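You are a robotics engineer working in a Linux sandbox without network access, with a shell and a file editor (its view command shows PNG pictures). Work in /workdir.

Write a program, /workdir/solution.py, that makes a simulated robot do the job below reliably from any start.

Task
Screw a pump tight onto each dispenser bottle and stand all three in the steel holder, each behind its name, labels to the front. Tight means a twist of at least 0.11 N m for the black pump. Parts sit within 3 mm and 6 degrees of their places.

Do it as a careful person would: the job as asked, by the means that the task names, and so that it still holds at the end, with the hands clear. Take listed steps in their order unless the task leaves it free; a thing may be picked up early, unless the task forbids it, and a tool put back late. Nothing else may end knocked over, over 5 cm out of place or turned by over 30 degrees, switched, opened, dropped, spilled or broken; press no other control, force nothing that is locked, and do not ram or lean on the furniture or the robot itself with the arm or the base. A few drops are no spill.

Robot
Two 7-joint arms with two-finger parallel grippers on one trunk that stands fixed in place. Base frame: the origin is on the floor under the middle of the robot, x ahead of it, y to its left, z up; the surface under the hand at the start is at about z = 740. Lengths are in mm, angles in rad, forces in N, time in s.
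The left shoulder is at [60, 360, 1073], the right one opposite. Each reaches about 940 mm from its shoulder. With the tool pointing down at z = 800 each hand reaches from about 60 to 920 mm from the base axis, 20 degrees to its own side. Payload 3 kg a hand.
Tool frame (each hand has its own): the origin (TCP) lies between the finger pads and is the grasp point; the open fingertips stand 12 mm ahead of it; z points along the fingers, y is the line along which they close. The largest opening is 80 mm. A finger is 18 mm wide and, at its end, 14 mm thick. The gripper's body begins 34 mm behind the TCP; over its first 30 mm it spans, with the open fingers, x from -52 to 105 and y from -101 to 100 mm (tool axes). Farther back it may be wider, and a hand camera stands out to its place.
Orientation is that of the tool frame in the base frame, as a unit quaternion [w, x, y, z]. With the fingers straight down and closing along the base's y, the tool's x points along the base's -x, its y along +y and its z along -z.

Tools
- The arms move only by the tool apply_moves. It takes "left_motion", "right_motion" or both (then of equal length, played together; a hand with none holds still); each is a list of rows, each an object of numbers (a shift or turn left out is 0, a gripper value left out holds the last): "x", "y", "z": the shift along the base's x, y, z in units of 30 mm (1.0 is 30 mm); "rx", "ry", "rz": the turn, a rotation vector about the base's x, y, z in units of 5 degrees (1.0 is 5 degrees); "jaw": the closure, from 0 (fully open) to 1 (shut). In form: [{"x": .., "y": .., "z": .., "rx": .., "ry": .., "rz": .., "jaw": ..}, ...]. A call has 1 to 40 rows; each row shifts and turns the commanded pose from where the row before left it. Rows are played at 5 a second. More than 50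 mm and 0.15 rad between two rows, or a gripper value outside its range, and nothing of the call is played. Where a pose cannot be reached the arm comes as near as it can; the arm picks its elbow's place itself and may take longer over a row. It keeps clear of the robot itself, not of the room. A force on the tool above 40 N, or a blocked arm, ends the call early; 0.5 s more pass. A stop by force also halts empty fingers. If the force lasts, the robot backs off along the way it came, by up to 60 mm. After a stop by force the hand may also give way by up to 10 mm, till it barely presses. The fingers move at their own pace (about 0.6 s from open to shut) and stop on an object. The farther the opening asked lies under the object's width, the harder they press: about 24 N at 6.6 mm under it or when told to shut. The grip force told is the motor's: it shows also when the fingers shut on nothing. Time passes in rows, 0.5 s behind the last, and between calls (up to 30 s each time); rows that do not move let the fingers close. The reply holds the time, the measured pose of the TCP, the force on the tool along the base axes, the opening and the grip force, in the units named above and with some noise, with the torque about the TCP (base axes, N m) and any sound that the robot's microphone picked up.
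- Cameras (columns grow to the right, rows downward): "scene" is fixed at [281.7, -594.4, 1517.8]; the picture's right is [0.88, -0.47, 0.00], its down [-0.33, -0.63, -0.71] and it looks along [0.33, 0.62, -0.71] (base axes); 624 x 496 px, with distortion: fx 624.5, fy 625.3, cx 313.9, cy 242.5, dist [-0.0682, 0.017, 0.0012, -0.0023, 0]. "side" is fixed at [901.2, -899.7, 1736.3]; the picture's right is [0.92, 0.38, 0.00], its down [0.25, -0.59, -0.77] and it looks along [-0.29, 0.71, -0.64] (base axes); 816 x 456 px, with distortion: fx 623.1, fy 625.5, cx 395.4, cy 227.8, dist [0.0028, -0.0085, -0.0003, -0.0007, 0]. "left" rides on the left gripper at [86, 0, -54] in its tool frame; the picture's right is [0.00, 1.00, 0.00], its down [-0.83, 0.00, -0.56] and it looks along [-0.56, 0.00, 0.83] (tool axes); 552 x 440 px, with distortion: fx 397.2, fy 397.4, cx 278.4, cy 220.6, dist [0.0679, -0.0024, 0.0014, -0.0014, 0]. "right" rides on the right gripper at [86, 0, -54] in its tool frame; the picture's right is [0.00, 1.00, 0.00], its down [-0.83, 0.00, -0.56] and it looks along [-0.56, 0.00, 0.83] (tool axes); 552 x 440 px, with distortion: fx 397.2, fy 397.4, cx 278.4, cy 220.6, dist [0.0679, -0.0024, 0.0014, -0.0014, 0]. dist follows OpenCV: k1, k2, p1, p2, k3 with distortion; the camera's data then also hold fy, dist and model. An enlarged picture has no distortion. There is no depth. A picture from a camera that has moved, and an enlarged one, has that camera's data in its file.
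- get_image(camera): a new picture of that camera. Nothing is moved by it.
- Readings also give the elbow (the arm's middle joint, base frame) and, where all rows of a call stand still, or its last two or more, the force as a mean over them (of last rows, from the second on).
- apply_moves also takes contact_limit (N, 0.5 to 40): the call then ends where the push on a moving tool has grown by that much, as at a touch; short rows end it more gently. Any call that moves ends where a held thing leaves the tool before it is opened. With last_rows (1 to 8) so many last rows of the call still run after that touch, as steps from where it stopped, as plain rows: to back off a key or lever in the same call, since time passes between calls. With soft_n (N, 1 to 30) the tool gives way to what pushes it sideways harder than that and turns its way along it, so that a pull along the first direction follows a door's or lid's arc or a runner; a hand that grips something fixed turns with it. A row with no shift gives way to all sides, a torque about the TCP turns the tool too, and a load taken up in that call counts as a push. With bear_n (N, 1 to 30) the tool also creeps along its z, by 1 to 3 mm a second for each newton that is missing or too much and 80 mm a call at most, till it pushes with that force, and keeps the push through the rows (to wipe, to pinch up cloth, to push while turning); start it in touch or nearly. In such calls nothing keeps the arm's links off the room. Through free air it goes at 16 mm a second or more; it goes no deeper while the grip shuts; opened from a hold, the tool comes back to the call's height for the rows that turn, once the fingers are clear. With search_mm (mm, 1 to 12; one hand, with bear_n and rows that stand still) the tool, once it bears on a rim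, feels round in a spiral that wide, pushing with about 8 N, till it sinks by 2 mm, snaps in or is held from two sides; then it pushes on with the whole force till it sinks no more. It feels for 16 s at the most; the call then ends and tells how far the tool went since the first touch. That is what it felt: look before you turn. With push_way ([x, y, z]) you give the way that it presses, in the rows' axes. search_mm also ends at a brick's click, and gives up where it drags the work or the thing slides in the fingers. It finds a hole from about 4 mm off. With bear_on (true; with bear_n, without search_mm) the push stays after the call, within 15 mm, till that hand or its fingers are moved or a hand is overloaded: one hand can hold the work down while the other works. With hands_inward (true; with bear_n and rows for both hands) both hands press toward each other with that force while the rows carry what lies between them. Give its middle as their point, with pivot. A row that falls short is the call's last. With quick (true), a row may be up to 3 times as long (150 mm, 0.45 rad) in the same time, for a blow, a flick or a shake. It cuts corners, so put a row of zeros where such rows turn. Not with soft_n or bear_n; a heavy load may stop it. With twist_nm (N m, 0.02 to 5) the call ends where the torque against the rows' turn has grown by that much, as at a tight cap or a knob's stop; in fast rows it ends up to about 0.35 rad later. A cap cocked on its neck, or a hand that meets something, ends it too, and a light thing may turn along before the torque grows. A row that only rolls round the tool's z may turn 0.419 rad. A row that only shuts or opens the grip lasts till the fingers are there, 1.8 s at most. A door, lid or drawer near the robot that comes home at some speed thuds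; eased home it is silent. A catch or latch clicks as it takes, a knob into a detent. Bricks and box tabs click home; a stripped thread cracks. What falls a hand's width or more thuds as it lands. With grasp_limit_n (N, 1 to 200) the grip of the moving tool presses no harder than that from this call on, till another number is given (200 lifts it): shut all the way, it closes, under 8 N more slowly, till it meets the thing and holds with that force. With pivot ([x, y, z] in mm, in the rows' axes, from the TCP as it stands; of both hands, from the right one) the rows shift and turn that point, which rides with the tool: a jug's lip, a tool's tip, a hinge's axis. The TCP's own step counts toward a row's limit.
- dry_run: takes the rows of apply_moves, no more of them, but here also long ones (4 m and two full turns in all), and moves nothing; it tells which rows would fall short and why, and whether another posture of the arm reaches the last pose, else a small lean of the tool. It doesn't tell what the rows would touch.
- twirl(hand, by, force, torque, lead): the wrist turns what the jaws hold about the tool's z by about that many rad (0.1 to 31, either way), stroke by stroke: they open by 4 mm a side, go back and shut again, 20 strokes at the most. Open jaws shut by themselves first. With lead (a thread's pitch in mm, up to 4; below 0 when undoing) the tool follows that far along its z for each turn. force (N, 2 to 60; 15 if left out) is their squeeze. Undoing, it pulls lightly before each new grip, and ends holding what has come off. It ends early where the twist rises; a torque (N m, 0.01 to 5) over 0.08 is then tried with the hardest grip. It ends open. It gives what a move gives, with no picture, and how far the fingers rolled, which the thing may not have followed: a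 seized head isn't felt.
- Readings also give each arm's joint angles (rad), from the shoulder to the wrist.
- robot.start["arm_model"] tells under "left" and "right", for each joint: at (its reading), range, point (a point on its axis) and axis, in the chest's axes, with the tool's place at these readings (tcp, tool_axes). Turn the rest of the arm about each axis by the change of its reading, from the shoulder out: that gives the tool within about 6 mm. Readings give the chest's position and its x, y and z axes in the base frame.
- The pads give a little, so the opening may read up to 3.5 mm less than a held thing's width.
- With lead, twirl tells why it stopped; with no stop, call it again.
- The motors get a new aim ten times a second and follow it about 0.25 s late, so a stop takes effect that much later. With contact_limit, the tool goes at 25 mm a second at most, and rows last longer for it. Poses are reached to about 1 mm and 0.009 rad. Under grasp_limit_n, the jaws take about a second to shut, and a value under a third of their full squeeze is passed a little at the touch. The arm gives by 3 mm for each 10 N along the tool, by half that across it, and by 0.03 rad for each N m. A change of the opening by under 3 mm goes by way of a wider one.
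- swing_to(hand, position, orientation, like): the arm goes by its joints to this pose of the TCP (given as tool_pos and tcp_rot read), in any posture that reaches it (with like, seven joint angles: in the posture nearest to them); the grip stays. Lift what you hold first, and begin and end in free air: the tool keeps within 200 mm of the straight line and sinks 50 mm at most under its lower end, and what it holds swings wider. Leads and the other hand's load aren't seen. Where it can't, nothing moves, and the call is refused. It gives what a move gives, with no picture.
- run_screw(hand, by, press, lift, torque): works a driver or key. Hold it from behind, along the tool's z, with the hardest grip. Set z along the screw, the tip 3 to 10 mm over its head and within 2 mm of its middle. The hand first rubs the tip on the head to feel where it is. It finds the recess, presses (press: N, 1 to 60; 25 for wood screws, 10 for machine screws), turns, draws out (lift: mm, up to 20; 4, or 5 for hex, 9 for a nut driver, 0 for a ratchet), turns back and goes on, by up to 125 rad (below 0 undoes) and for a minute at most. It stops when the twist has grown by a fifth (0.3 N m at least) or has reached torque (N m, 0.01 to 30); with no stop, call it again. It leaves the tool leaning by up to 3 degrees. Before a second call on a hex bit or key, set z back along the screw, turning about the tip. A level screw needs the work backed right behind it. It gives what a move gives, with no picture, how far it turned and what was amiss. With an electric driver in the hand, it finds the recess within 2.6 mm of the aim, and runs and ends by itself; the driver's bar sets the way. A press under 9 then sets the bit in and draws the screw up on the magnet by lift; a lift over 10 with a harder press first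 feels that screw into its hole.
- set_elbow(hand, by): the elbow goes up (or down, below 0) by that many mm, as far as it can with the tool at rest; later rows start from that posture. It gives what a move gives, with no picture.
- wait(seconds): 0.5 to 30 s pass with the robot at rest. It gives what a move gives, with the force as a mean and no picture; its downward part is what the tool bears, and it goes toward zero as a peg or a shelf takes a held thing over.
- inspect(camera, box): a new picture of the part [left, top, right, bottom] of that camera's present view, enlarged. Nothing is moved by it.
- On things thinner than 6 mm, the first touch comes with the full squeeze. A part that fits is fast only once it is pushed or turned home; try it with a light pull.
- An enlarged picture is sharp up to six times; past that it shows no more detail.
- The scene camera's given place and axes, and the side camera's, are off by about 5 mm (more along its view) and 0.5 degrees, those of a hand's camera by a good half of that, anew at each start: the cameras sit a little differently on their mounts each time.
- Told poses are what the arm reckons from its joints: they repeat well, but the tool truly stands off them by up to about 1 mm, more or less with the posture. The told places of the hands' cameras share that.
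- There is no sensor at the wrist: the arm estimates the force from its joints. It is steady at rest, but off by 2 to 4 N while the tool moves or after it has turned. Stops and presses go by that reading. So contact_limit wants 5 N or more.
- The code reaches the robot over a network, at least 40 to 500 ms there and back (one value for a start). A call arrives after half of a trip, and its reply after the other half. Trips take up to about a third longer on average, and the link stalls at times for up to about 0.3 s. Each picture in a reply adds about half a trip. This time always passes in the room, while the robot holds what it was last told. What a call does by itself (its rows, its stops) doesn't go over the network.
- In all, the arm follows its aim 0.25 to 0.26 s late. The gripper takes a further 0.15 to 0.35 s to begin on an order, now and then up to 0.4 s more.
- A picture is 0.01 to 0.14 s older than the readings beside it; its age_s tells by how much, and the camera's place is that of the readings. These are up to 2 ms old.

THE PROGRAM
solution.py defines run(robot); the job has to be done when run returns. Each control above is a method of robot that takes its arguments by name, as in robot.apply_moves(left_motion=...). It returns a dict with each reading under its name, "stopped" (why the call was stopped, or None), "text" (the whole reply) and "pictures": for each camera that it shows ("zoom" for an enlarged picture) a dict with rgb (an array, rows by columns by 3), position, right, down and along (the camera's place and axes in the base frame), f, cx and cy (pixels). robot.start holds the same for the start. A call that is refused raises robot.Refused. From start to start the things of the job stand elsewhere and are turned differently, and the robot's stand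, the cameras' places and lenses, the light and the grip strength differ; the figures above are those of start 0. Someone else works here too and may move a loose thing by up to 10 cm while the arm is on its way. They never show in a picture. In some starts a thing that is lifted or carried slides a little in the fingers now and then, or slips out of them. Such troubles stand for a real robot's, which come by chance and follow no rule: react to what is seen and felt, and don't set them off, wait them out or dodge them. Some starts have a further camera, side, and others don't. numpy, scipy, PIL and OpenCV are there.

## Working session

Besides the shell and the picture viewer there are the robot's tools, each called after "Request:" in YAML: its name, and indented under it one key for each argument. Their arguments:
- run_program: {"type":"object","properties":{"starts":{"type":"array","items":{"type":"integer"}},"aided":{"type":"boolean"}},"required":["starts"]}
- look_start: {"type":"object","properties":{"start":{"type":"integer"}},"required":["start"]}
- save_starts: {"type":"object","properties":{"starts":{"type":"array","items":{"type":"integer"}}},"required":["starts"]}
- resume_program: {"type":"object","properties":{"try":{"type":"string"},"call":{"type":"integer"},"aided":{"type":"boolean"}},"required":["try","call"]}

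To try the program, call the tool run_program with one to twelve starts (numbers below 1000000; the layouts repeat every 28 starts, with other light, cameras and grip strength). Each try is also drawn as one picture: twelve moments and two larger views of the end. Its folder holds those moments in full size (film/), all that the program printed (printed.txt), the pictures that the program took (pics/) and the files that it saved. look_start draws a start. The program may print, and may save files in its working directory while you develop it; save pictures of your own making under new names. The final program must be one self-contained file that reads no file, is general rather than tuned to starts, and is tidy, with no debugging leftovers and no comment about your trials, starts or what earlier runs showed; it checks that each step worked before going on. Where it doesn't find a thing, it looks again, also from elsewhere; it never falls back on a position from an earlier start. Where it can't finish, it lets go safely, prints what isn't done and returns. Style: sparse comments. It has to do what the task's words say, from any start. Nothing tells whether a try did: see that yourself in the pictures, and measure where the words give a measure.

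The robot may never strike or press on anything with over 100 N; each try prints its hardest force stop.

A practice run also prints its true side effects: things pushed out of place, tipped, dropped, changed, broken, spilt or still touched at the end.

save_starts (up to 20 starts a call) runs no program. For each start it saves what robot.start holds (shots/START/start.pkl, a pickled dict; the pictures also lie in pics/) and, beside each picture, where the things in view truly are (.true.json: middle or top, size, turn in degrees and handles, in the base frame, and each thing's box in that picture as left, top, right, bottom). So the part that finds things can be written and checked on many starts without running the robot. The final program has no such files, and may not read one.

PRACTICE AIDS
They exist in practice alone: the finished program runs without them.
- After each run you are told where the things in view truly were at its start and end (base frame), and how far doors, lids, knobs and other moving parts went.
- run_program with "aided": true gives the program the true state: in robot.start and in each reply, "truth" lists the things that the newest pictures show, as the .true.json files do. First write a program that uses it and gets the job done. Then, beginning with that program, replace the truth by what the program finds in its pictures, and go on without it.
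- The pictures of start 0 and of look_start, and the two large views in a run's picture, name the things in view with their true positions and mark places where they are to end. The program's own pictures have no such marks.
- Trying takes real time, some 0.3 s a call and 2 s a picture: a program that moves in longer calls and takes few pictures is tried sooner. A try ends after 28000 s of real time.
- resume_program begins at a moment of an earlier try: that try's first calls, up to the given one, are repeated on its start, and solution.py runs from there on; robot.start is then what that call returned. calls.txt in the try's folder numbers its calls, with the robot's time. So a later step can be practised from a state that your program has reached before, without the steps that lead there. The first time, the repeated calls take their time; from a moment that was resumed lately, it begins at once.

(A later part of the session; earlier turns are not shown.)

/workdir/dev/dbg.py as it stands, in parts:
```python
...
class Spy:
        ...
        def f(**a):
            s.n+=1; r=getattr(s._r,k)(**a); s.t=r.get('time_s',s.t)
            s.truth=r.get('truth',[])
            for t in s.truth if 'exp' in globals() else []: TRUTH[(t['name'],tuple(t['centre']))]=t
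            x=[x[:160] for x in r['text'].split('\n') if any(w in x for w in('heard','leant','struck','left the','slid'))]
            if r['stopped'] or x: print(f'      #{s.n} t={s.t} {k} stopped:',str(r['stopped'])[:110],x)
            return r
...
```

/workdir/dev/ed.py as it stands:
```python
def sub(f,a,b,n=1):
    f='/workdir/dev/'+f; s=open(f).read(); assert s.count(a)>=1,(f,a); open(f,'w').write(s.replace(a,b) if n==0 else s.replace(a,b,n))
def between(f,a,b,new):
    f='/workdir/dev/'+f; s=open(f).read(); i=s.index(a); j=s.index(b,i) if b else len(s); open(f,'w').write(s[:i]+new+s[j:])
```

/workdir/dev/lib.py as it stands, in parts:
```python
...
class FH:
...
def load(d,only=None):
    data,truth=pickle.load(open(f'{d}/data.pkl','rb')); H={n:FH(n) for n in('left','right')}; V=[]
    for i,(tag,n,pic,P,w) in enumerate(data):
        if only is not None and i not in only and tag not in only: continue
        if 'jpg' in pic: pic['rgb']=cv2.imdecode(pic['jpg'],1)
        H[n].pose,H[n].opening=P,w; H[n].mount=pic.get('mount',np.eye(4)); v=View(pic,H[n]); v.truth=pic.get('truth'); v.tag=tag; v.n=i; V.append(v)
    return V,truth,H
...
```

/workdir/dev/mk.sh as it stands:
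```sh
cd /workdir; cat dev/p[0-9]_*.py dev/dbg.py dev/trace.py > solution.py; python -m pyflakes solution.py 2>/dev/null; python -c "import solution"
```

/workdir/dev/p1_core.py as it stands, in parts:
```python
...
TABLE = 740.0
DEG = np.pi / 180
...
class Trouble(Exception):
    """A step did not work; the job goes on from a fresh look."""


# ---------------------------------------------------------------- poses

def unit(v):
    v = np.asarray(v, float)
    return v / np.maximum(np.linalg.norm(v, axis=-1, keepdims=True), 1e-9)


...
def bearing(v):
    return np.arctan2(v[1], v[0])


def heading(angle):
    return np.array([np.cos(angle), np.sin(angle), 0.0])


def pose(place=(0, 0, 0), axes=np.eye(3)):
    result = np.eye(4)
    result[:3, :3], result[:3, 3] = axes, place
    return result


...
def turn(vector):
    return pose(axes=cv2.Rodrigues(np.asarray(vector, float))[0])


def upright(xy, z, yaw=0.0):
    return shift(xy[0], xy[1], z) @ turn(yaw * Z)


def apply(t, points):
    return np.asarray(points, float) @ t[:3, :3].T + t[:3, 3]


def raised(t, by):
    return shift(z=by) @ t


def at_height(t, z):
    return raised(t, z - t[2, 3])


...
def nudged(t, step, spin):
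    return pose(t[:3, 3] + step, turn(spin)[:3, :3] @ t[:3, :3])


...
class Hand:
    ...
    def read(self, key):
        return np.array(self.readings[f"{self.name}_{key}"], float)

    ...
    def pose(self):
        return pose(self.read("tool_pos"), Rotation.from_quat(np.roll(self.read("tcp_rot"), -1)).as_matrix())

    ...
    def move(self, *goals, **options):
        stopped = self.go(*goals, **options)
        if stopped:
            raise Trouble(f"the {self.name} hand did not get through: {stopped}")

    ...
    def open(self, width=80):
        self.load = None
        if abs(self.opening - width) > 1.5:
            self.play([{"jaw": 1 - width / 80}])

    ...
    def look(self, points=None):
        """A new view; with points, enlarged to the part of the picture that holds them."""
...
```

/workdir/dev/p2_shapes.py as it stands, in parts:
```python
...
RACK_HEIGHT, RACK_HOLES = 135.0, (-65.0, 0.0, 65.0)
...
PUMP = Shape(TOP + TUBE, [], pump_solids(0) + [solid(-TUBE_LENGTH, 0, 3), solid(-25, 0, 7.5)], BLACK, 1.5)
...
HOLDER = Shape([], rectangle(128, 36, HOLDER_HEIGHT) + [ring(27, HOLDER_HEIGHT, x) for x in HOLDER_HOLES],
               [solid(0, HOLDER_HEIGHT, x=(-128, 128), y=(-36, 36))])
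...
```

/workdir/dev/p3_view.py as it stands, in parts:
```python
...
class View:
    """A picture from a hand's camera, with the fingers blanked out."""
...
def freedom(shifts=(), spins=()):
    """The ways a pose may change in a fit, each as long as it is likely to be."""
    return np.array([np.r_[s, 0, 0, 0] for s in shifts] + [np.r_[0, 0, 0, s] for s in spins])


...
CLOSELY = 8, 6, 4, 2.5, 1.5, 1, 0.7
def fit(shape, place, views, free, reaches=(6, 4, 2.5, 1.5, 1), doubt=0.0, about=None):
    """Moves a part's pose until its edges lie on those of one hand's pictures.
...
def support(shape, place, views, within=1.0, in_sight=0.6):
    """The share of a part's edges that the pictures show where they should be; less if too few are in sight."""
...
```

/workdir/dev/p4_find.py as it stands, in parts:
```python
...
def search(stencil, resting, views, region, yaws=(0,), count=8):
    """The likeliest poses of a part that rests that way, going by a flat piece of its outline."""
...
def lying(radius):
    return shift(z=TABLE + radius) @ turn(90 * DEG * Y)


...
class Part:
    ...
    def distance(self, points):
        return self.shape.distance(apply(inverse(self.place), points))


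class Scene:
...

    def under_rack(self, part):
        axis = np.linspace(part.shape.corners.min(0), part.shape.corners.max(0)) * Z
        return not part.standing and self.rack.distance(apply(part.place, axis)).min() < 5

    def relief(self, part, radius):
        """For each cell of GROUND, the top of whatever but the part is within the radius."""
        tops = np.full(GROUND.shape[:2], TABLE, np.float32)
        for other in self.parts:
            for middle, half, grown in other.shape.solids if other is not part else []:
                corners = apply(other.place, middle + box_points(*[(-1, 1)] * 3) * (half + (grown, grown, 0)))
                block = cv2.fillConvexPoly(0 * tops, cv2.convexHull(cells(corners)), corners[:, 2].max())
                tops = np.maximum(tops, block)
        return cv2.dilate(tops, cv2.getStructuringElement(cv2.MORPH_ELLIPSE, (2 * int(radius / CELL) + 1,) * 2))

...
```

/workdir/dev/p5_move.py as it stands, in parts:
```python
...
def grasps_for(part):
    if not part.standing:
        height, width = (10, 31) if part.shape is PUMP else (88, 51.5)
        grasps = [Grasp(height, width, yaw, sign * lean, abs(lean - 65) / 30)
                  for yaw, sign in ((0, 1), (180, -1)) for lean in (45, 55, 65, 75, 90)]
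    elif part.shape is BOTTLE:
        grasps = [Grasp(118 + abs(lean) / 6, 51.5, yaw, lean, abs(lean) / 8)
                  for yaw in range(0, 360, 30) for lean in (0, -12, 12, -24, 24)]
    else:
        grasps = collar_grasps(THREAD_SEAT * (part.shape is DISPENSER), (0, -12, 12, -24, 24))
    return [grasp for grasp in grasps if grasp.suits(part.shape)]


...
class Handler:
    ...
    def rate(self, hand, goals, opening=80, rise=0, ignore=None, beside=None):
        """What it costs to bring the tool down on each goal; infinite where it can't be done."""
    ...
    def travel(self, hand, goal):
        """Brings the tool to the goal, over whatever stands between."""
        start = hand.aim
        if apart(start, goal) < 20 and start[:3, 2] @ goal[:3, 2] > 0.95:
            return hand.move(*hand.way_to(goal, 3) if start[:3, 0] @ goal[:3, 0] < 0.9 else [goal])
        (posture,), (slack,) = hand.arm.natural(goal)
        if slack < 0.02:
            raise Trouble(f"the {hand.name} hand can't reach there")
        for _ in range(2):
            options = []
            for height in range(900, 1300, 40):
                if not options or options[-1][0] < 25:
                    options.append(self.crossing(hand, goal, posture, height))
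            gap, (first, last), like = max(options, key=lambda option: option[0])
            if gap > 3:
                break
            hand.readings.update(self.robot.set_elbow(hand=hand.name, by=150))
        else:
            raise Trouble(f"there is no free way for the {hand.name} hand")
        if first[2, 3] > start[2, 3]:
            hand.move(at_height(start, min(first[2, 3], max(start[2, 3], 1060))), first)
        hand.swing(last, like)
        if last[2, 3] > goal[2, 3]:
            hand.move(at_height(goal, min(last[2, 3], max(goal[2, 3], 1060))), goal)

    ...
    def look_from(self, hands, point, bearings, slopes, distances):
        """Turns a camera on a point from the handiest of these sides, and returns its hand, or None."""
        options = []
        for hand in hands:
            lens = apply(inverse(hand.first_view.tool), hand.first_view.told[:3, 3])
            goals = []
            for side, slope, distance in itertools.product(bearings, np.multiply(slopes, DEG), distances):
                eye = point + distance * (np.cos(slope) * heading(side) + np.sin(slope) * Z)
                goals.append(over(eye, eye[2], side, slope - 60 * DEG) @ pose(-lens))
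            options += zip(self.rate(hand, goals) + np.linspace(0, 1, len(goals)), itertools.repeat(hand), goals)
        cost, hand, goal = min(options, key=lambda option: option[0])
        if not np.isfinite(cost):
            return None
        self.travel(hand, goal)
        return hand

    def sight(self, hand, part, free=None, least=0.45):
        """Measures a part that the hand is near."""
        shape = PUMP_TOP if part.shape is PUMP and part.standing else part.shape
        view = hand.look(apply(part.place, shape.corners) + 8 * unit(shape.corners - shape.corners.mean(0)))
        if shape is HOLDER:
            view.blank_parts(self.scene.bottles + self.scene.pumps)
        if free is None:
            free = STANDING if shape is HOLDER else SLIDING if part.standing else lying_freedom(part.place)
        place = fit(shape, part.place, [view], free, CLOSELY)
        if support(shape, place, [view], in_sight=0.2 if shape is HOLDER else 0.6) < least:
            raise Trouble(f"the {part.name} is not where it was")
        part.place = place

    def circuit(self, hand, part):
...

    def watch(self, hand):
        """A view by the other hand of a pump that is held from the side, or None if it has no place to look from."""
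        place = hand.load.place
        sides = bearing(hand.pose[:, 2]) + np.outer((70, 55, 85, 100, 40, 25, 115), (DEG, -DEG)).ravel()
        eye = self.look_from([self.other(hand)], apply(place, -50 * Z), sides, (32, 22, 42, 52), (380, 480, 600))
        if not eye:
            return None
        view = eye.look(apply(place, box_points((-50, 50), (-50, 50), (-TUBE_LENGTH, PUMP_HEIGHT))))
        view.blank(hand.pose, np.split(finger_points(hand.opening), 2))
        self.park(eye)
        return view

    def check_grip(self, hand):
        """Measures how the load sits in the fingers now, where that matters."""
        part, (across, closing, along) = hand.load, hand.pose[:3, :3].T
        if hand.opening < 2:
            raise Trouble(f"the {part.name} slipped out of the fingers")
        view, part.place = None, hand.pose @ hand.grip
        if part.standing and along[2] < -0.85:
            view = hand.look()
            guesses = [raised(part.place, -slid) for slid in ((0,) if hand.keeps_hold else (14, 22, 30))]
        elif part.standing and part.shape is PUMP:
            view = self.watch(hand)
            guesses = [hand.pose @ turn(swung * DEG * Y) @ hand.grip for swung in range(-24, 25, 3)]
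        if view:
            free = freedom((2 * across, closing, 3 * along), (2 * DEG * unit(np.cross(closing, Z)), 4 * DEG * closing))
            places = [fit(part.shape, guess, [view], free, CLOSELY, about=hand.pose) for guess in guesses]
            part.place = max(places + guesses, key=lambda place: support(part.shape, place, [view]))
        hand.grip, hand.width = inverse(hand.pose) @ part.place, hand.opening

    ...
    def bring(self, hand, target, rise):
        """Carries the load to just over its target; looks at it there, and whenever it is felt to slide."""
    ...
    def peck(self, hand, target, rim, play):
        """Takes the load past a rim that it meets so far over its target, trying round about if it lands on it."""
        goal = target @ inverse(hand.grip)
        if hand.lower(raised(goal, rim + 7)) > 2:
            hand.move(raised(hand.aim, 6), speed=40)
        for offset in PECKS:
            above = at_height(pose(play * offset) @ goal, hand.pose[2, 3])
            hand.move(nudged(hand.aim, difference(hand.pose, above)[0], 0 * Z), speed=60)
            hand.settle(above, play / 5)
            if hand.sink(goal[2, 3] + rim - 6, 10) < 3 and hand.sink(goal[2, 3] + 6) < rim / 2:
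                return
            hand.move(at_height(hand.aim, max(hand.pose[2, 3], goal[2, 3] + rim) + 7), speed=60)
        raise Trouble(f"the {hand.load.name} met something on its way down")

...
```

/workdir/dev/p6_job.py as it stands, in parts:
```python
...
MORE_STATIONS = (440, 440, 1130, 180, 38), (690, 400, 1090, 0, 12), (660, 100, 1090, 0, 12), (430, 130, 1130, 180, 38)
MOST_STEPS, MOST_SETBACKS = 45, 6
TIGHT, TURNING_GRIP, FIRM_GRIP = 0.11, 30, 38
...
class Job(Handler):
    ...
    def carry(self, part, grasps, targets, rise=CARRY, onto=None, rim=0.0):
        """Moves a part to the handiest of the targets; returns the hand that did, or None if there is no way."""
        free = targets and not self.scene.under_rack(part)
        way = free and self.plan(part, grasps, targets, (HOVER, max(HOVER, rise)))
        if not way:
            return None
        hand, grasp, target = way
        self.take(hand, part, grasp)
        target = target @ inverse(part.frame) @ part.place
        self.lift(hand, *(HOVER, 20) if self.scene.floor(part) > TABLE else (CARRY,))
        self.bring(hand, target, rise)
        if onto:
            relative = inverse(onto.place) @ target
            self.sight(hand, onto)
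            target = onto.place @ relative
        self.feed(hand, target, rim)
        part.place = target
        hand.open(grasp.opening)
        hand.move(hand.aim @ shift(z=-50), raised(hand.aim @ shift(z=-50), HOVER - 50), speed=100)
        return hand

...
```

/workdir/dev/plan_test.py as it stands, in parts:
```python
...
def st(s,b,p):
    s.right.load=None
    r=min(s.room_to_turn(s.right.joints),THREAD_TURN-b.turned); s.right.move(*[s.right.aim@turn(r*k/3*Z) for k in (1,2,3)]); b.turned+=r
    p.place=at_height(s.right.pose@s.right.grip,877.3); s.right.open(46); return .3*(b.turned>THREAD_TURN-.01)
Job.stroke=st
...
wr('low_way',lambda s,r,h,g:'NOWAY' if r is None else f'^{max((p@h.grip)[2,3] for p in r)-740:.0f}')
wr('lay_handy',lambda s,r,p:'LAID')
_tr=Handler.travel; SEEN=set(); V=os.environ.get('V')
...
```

View /workdir/dev/m.jpg

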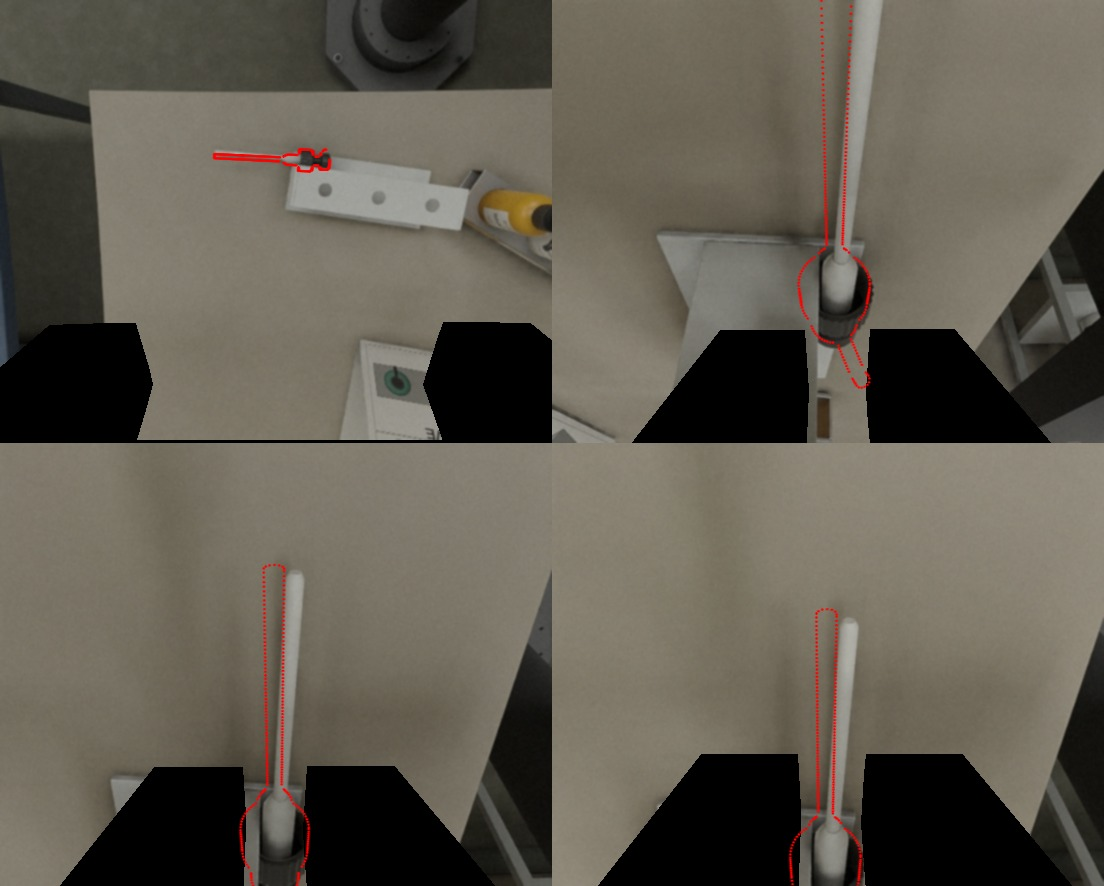

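```bash
cd /workdir/dev; cp p[0-9]_*.py old/; cat > e.py <<'E'
from ed import *
between('p4_find.py','    def under_rack(','    def relief(','''    def rack_gap(self, shape, place):
        """How far a part's axis is from the rack, seen from above."""
        axis = apply(place, np.linspace(shape.corners.min(0), shape.corners.max(0)) * Z)
        axis[:, 2] = TABLE + RACK_HEIGHT
        return self.rack.distance(axis).min()

''')
sub('p6_job.py','free = targets and not self.scene.under_rack(part)','free = targets and (part.standing or self.scene.rack_gap(part.shape, part.place) > 0)')
sub('p6_job.py','''        self.bring(hand, target, rise)
        if onto:''','''        if not part.standing:
            self.draw_aside(hand)
        self.bring(hand, target, rise)
        if onto:''')
sub('p5_move.py','''    def watch(self''','''    def draw_aside(self, hand):
        """Moves a lifted part away from the rack if it may reach under its top."""
        goals = [hand.aim] + [pose(42 * heading(k * np.pi / 6)) @ hand.aim for k in range(12)]
        gaps = [min(self.scene.rack_gap(hand.load.shape, goal @ hand.grip), 42) for goal in goals]
        if gaps[0] < 42:
            hand.move(goals[np.argmax(gaps * np.isfinite(self.rate(hand, goals, hand.opening)))], speed=80)

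    def watch(self''')
between('p5_move.py','        place = fit(shape, part.place, [view], free, CLOSELY)','            raise Trouble(f"the {part.name} is not','''        skews = (0,) if part.standing else (0, -2.5, 2.5, -5, 5)
        places = [fit(shape, nudged(part.place, 0, skew * DEG * Z), [view], free, CLOSELY) for skew in skews]
        in_sight = 0.6 if part.standing and shape is not HOLDER else 0.2
        scores = [support(shape, place, [view], in_sight=in_sight) for place in places]
        if max(scores) < least:
''')
sub('p5_move.py','''is not where it was")
        part.place = place
''','''is not where it was")
        part.place = places[np.argmax(scores)]
''')
sub('p5_move.py','''for slid in ((0,) if hand.keeps_hold else (14, 22, 30))]''','''for slid in slides]''')
sub('p5_move.py','''            view = hand.look()
            guesses''','''            view = hand.look()
            slides = (14, 22, 30) if not hand.keeps_hold else (0, 5, 10) if part.shape is PUMP else (0,)
            guesses''')
between('p5_move.py','        cost, hand, goal = min(options','    def sight(','''        for cost, hand, goal in sorted(options, key=lambda option: option[0])[:12:3]:
            if np.isfinite(cost):
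                with contextlib.suppress(NoWay, self.robot.Refused):
                    self.travel(hand, goal)
                    return hand
        return None

''')
sub('p5_move.py','raise Trouble(f"there is no free way','raise NoWay(f"there is no free way')
sub('p1_core.py','''fresh look."""
''','''fresh look."""


class NoWay(Trouble):
    """An arm can't get somewhere without coming too close to something."""
''')
E
python3 e.py; cat > g.py <<'E'
from lib import *
class J(Handler):
    def __init__(s): pass
V,_,H=load('../runs/030_start282',[149,158,167,176,185])
for v in V:
    p=Part(PUMP,'pump',upright((420.1,-341.5),0,87.2*DEG)@lying(17.4)@turn(-111*DEG*Z)); v.hand.look=lambda a:v
    t=time.time(); J().sight(v.hand,p,least=0); print(v.n,p.place[:3,3],round(bearing(p.place[:,2])/DEG,1),apply(p.place,-85*Z),round(support(PUMP,p.place,[v],in_sight=.2),2),round(time.time()-t,1))
(v,),_,H=load('../runs/030_start303',[140])
ac,cl,al=v.tool[:3,:3].T; free = freedom((2 * ac, cl, 3 * al), (2 * DEG * unit(np.cross(cl, Z)), 4 * DEG * cl))
for s in (0,5,10):
    g=upright(v.tool[:2,3],v.tool[2,3]-16-s,139.8*DEG); P=fit(PUMP,g,[v],free,CLOSELY,about=v.tool); print(s,v.tool[2,3]-P[2,3],support(PUMP,P,[v]))
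E
python3 g.py
```

```text
149 [ 418.6  -335.47  757.4 ] 85.2 [ 411.54 -420.17  758.06] 0.7 0.2
158 [ 418.98 -336.85  757.4 ] 84.9 [ 411.36 -421.46  754.39] 0.89 0.2
167 [ 418.47 -335.41  757.4 ] 85.2 [ 411.33 -420.11  757.88] 0.71 0.2
176 [ 418.52 -335.53  757.4 ] 85.2 [ 411.38 -420.23  758.01] 0.7 0.2
185 [ 418.37 -335.57  757.4 ] 85.0 [ 410.95 -420.24  756.56] 0.92 0.2
0 16.730483546007235 0.6439335
5 22.12954084883495 0.7096612619799237
10 27.547062384807987 0.8086376847891972
```

```bash
cd /workdir/dev; sed -i 's/(0, 5, 10) if part.shape is PUMP/range(0, 13, 3) if part.shape is PUMP/' p5_move.py; cat > g.py <<'E'
from lib import *
import re
out=[]
for d in sorted(glob.glob('../runs/029_*')+glob.glob('../runs/030_*'))[int(sys.argv[1])::2]:
    L=open(d+'/log.txt',errors='ignore').read()
    M=[]
    for blk in L.split(' fetch_pump')[1:]:
        blk=blk.split('update')[0]
        c=re.findall(r'check_grip=> #\d+ v(\d+) grip\([^,]*,[^,]*,([\d.]+).*pump\(\S+ ([-\d.]+).* w([\d.]+)',blk); f=re.search(r'feed=> #\d+ \([^,]*,[^,]*,([\d.]+)',blk)
        if c: M.append((int(c[-1][0]),float(c[-1][2]),float(c[-1][1])+float(f[1])-883.3 if f else 25.6,float(c[-1][3])))
    data=pickle.load(open(d+'/data.pkl','rb'))[0]
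    for n,yaw,real,w in M:
        _,nm,pic,P,op=data[n]; h=FH(nm); h.pose,h.opening,h.mount=P,op,pic['mount']; pic['rgb']=cv2.imdecode(pic['jpg'],1); v=View(pic,h)
        ac,cl,al=v.tool[:3,:3].T; free = freedom((2 * ac, cl, 3 * al), (2 * DEG * unit(np.cross(cl, Z)), 4 * DEG * cl))
        G=[upright(v.tool[:2,3],v.tool[2,3]-16-s,yaw*DEG) for s in (range(0,13,3) if w>28 else (14,22,30))]
        P=max([fit(PUMP,g,[v],free,CLOSELY,about=v.tool) for g in G]+G,key=lambda P:support(PUMP,P,[v]))
        out.append(f'{real:.0f}:{v.tool[2,3]-P[2,3]-real:+.0f}')
print(' '.join(sorted(out)))
E
export OMP_NUM_THREADS=1 OPENBLAS_NUM_THREADS=1; python3 g.py 0 & python3 g.py 1; wait
```

```text
15:+1 15:+3 15:-0 15:-0 15:-1 15:-1 15:-1 15:-1 15:-1 16:+0 16:+0 16:+0 16:+0 16:+1 16:+1 16:+1 16:+1 16:+1 16:+2 16:+2 16:+2 16:+3 16:+3 16:+3 16:+4 16:-0 16:-0 16:-0 16:-1 16:-1 16:-1 16:-1 16:-1 17:-1 20:-5 26:+3
15:+1 15:+2 15:+2 15:+3 15:+4 15:+6 15:-1 16:+0 16:+0 16:+0 16:+0 16:+1 16:+1 16:+2 16:+2 16:+2 16:+3 16:+4 16:-0 16:-0 16:-0 16:-0 16:-0 16:-0 16:-0 16:-0 16:-1 16:-1 16:-1 16:-1 16:-1 16:-1 17:-0 19:-0 19:-0 20:-1
```

```bash
cd /workdir/dev; python3 - <<'E'
from ed import *
sub('p5_move.py','slides = (14, 22, 30) if not hand.keeps_hold else range(0, 13, 3) if part.shape is PUMP else (0,)','slides = (0,) if hand.keeps_hold else (14, 22, 30)')
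sub('p5_move.py','''                return
            hand.move(at_height(hand.aim, max''','''                return
            # A rim that is met a little early tells that the load has slid down in the fingers.
            early = hand.pose[2, 3] - goal[2, 3] - rim
            if 2 < early < 12:
                goal = raised(goal, early)
                hand.grip = inverse(goal) @ target
            hand.move(at_height(hand.aim, max''')
E
cd ..; cat runs/029_*/log.txt runs/030_*/log.txt | awk '/fetch_pump/{f=1} /feed=>|^!!/{if(f&&s)printf "[%s] ",s; f=0;s=""} f&&/landed/{s=s" "$3}' | cut -c1-900; bash dev/mk.sh; cd dev; sed -i "s/^wr('lay_handy'/_hu=Job.hang_up\ndef hu(s,p):\n    _hu(s,p)\n    if p.standing: p.place=at_height(p.place,875)\nJob.hang_up=hu\nwr('lay_handy'/" plan_test.py; export OMP_NUM_THREADS=1 OPENBLAS_NUM_THREADS=1; echo; python3 plan_test.py 2 & python3 plan_test.py 12; wait
```

```text
[ 5.3] [ 4.0] [ 3.7] [ 5.2] [ 5.2] [ 5.4] [ 3.5] [ 3.6] [ 4.7] [ 5.1] [ 4.2] [ 5.3] [ 3.6] [ 5.0] [ 5.2] [ 4.4] [ 3.4] [ 5.4] [ 5.3] [ 4.6] [ 4.6] [ 3.6] [ 5.8 5.6 4.2] [ 3.3] [ 5.0] [ 8.6] [ 4.9] [ 4.1] [ 3.8] [ 4.2] [ 4.2] [ 4.9] [ 5.3] [ 4.0] [ 3.8] [ 5.5] [ 5.1] [ 4.3] [ 3.1] [ 5.1] [ 4.7] [ 4.6] [ 5.4] [ 3.5] [ 3.9] [ 4.3] [ 3.5] [ 3.8] [ 3.1] [ 4.4] [ 5.0] [ 4.7] [ 5.5] [ 4.9] [ 4.2] [ 4.1] [ 5.2] [ 5.6 5.0 3.2] [ 3.5] [ 4.4] [ 12.8 12.5 12.4 13.0 4.6 4.2 5.5 5.1 5.5 5.4 6.2 5.3 5.8 5.5 5.9 5.3 5.9 7.4 6.8] [ 5.2] [ 4.5] [ 3.9] [ 3.4] [ 3.5] [ 5.7 4.2] [ 4.6] [ 3.3] [ 3.2] 
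Traceback (most recent call last):
  File "/workdir/dev/plan_test.py", line 72, in <module>
    with contextlib.suppress(KeyboardInterrupt): go(int(n))
                                                 ~~^^^^^^^^
  File "/workdir/dev/plan_test.py", line 69, in go
    job.work(); print(n,'DONE' if not job.to_do() else 'FAIL',f'{time.time()-t:.0f}s',job.robot.n,' '.join(k for k,_ in itertools.groupby(LOG)).replace(' ^299','').replace(' ^69','').replace(' ^50','').replace('hold','').replace(' pumR ',' ')[:330],flush=True)
    ~~~~~~~~^^
  File "/workdir/dev/p6_job.py", line 376, in work
    self.advance(bottle)
    ~~~~~~~~~~~~^^^^^^^^
  File "/workdir/dev/p6_job.py", line 336, in advance
    return self.fit_pump(bottle, hold)
           ~~~~~~~~~~~~~^^^^^^^^^^^^^^
  File "/workdir/dev/p6_job.py", line 273, in fit_pump
    place = fit(PUMP_TOP, bottle.place @ shift(z=THREAD_START), views, ON_NECK, (10, 8, 6, 4, 2))
  File "/workdir/dev/p3_view.py", line 119, in fit
    hand = views[0].hand
           ~~~~~^^^
TypeError: 'NoneType' object is not subscriptable
Traceback (most recent call last):
  File "/workdir/dev/plan_test.py", line 72, in <module>
    with contextlib.suppress(KeyboardInterrupt): go(int(n))
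                                                 ~~^^^^^^^^
  File "/workdir/dev/plan_test.py", line 69, in go
    job.work(); print(n,'DONE' if not job.to_do() else 'FAIL',f'{time.time()-t:.0f}s',job.robot.n,' '.join(k for k,_ in itertools.groupby(LOG)).replace(' ^299','').replace(' ^69','').replace(' ^50','').replace('hold','').replace(' pumR ',' ')[:330],flush=True)
    ~~~~~~~~^^
  File "/workdir/dev/p6_job.py", line 376, in work
    self.advance(bottle)
    ~~~~~~~~~~~~^^^^^^^^
  File "/workdir/dev/p6_job.py", line 336, in advance
    return self.fit_pump(bottle, hold)
           ~~~~~~~~~~~~~^^^^^^^^^^^^^^
  File "/workdir/dev/p6_job.py", line 273, in fit_pump
    place = fit(PUMP_TOP, bottle.place @ shift(z=THREAD_START), views, ON_NECK, (10, 8, 6, 4, 2))
  File "/workdir/dev/p3_view.py", line 119, in fit
    hand = views[0].hand
           ~~~~~^^^
TypeError: 'NoneType' object is not subscriptable
```

```bash
cd /workdir/dev; sed -i 's/return .3\*(b.turned/return .4*(b.turned/' plan_test.py; export OMP_NUM_THREADS=1 OPENBLAS_NUM_THREADS=1; python3 plan_test.py 2 & python3 plan_test.py 12; wait; cat p[0-9]_*.py > /tmp/final.py; python3 - <<'E'
import ast,re,collections
s=open('/tmp/final.py').read(); t=ast.parse(s)
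names=collections.Counter(re.findall(r'[A-Za-z_]\w*',s))
defs=[n.name for n in ast.walk(t) if isinstance(n,(ast.FunctionDef,ast.ClassDef))]+[n.id for n in ast.walk(t) if isinstance(n,ast.Name) and isinstance(n.ctx,ast.Store)]+[n.attr for n in ast.walk(t) if isinstance(n,ast.Attribute) and isinstance(n.ctx,ast.Store)]+[a.arg for a in ast.walk(t) if isinstance(a,ast.arg)]
print({d for d in defs if names[d]==1}, len(s.split('\n')), [l for l in s.split('\n') if len(l)>120])
print(re.findall(r'.*\n\n\n\n+.*',s))
E
grep -n "#" /tmp/final.py | cut -c1-150
```

```text
12 DONE 45s 456 (542,218,-78) shaL v conL (540,-124,-6) conL v pumR75 shoL (567,-41,-6) shoL v
2 DONE 84s 509 shaL (380,-41,-78) shaL v conL (380,-97,-6) conL v pum- pumR110 LAID pumR90 shoL (460,152,-102) shoL v
set() 1665 []
['    return total / max(count, in_sight * most)\n\n\n\n# ---------------------------------------------------------------- finding things']
28:# ---------------------------------------------------------------- poses
99:# ---------------------------------------------------------------- arms
179:        # The elbow is stretched at 0.47 rad, well before its stop.
340:# ---------------------------------------------------------------- the parts
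341:# Every part has z up and -y to its front (label, spout, names).  A pump's origin is the middle of
342:# its collar's lower edge, any other part's the middle of its foot.
460:# The leaflet's last solid is the wall behind it.
467:# Flat pieces of the parts, to search for.
474:# ---------------------------------------------------------------- pictures
639:# ---------------------------------------------------------------- finding things
933:# ---------------------------------------------------------------- handling things
994:        # After a setback, chance has a say among the ways to do a step.
1005:        # Beside the robot's stand and past the table's ends there may be furniture.
1257:            # A rim that is met a little early tells that the load has slid down in the fingers.
1277:# ---------------------------------------------------------------- the job
1279:# Where the left hand looks over the table from, mirrored for the right: x, y, z, yaw and lean in degrees.
1288:# Where along a lying part the fingertips may push, and from how far off.
1523:        # Fingers that slip far round a tight collar would get caught on the spout.
1530:            # Fingers that slip ride up on the collar's corners.
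1560:            # The twist is told roughly, so it counts only where it is ample or felt twice at the thread's end.
```

```bash
cd /workdir/dev; python3 - <<'E'
from ed import *
s=open('p3_view.py').read().rstrip('\n')+'\n'; open('p3_view.py','w').write(s)
s=open('p2_shapes.py').read().lstrip('\n'); open('p2_shapes.py','w').write('\n\n'+s)
s=open('p3_view.py').read().lstrip('\n'); open('p3_view.py','w').write('\n\n'+s)
sub('p6_job.py','MOST_STEPS, MOST_SETBACKS = 45, 6','MOST_STEPS, MOST_SETBACKS = 60, 9')
E
cd ..; cat dev/p[0-9]_*.py > solution.py; python3 -c "import solution"; grep -n -e "open(\"" -e pickle -e truth -e "print(" solution.py; sed -n '/^    def carry/,/^    def hold/p;/^    def fit_pump/,/^    def examine/p' solution.py
```

```text
1654:                print(f"Trying again: {trouble}.")
1665:        print(f"Not done: the {bottle.name} bottle {lack}.")
    def carry(self, part, grasps, targets, rise=CARRY, onto=None, rim=0.0):
        """Moves a part to the handiest of the targets; returns the hand that did, or None if there is no way."""
        free = targets and (part.standing or self.scene.rack_gap(part.shape, part.place) > 0)
        way = free and self.plan(part, grasps, targets, (HOVER, max(HOVER, rise)))
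        if not way:
            return None
        hand, grasp, target = way
        self.take(hand, part, grasp)
        target = target @ inverse(part.frame) @ part.place
        self.lift(hand, *(HOVER, 20) if self.scene.floor(part) > TABLE else (CARRY,))
        if not part.standing:
            self.draw_aside(hand)
        self.bring(hand, target, rise)
        if onto:
            relative = inverse(onto.place) @ target
            self.sight(hand, onto)
            target = onto.place @ relative
        self.feed(hand, target, rim)
        part.place = target
        hand.open(grasp.opening)
        hand.move(hand.aim @ shift(z=-50), raised(hand.aim @ shift(z=-50), HOVER - 50), speed=100)
        return hand

    def hold(self, bottle, spot):
    def fit_pump(self, bottle, hold):
        """Screws a pump tight onto a bottle, its spout over the label."""
        right = self.right
        views = self.look_round(right, bottle)
        if bottle.shape is BOTTLE:
            label = read_label(bottle, views)
            self.steady(bottle, hold)
            pump, bottle.turned = self.fetch_pump(bottle.place @ shift(z=THREAD_START) @ turn(label * Z)), 0.0
        else:
            place = fit(PUMP_TOP, bottle.place @ shift(z=THREAD_START), views, ON_NECK, (10, 8, 6, 4, 2))
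            pump = Part(PUMP, "pump", fit(PUMP_TOP, spout_turned(place, views), views, STANDING))
            self.steady(bottle, hold)
            self.take_collar(pump)
        right.load, pump.place = None, right.pose @ right.grip
        bottle.shape, bottle.place = DISPENSER, upright(bottle.place[:2, 3], TABLE, yaw_of(pump.place))
        on_rim = pump.place[2, 3] > TABLE + THREAD_START + NECK_RIM / 2
        right.play([{}] * 8, bear_n=8, **{"search_mm": 4} if on_rim else {})
        right.aim = right.pose
        twists = [0.0]
        for _ in range(10):
            twists.append(self.stroke(bottle, pump))
            right.move(raised(right.aim, HOVER), speed=100)
            # The twist is told roughly, so it counts only where it is ample or felt twice at the thread's end.
            if twists[-1] > 3 * TIGHT or min(twists[-2:]) > 1.5 * TIGHT and bottle.turned > THREAD_TURN:
                self.sight(right, pump, ON_NECK)
                bottle.tight = pump.place[2, 3] < TABLE + THREAD_SEAT + 2
            if bottle.tight:
                return self.let_go()
            self.take_collar(pump, FIRM_GRIP if bottle.turned > THREAD_TURN else TURNING_GRIP)
        raise Trouble("the pump did not come tight")

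    def examine(self, bottle):
```

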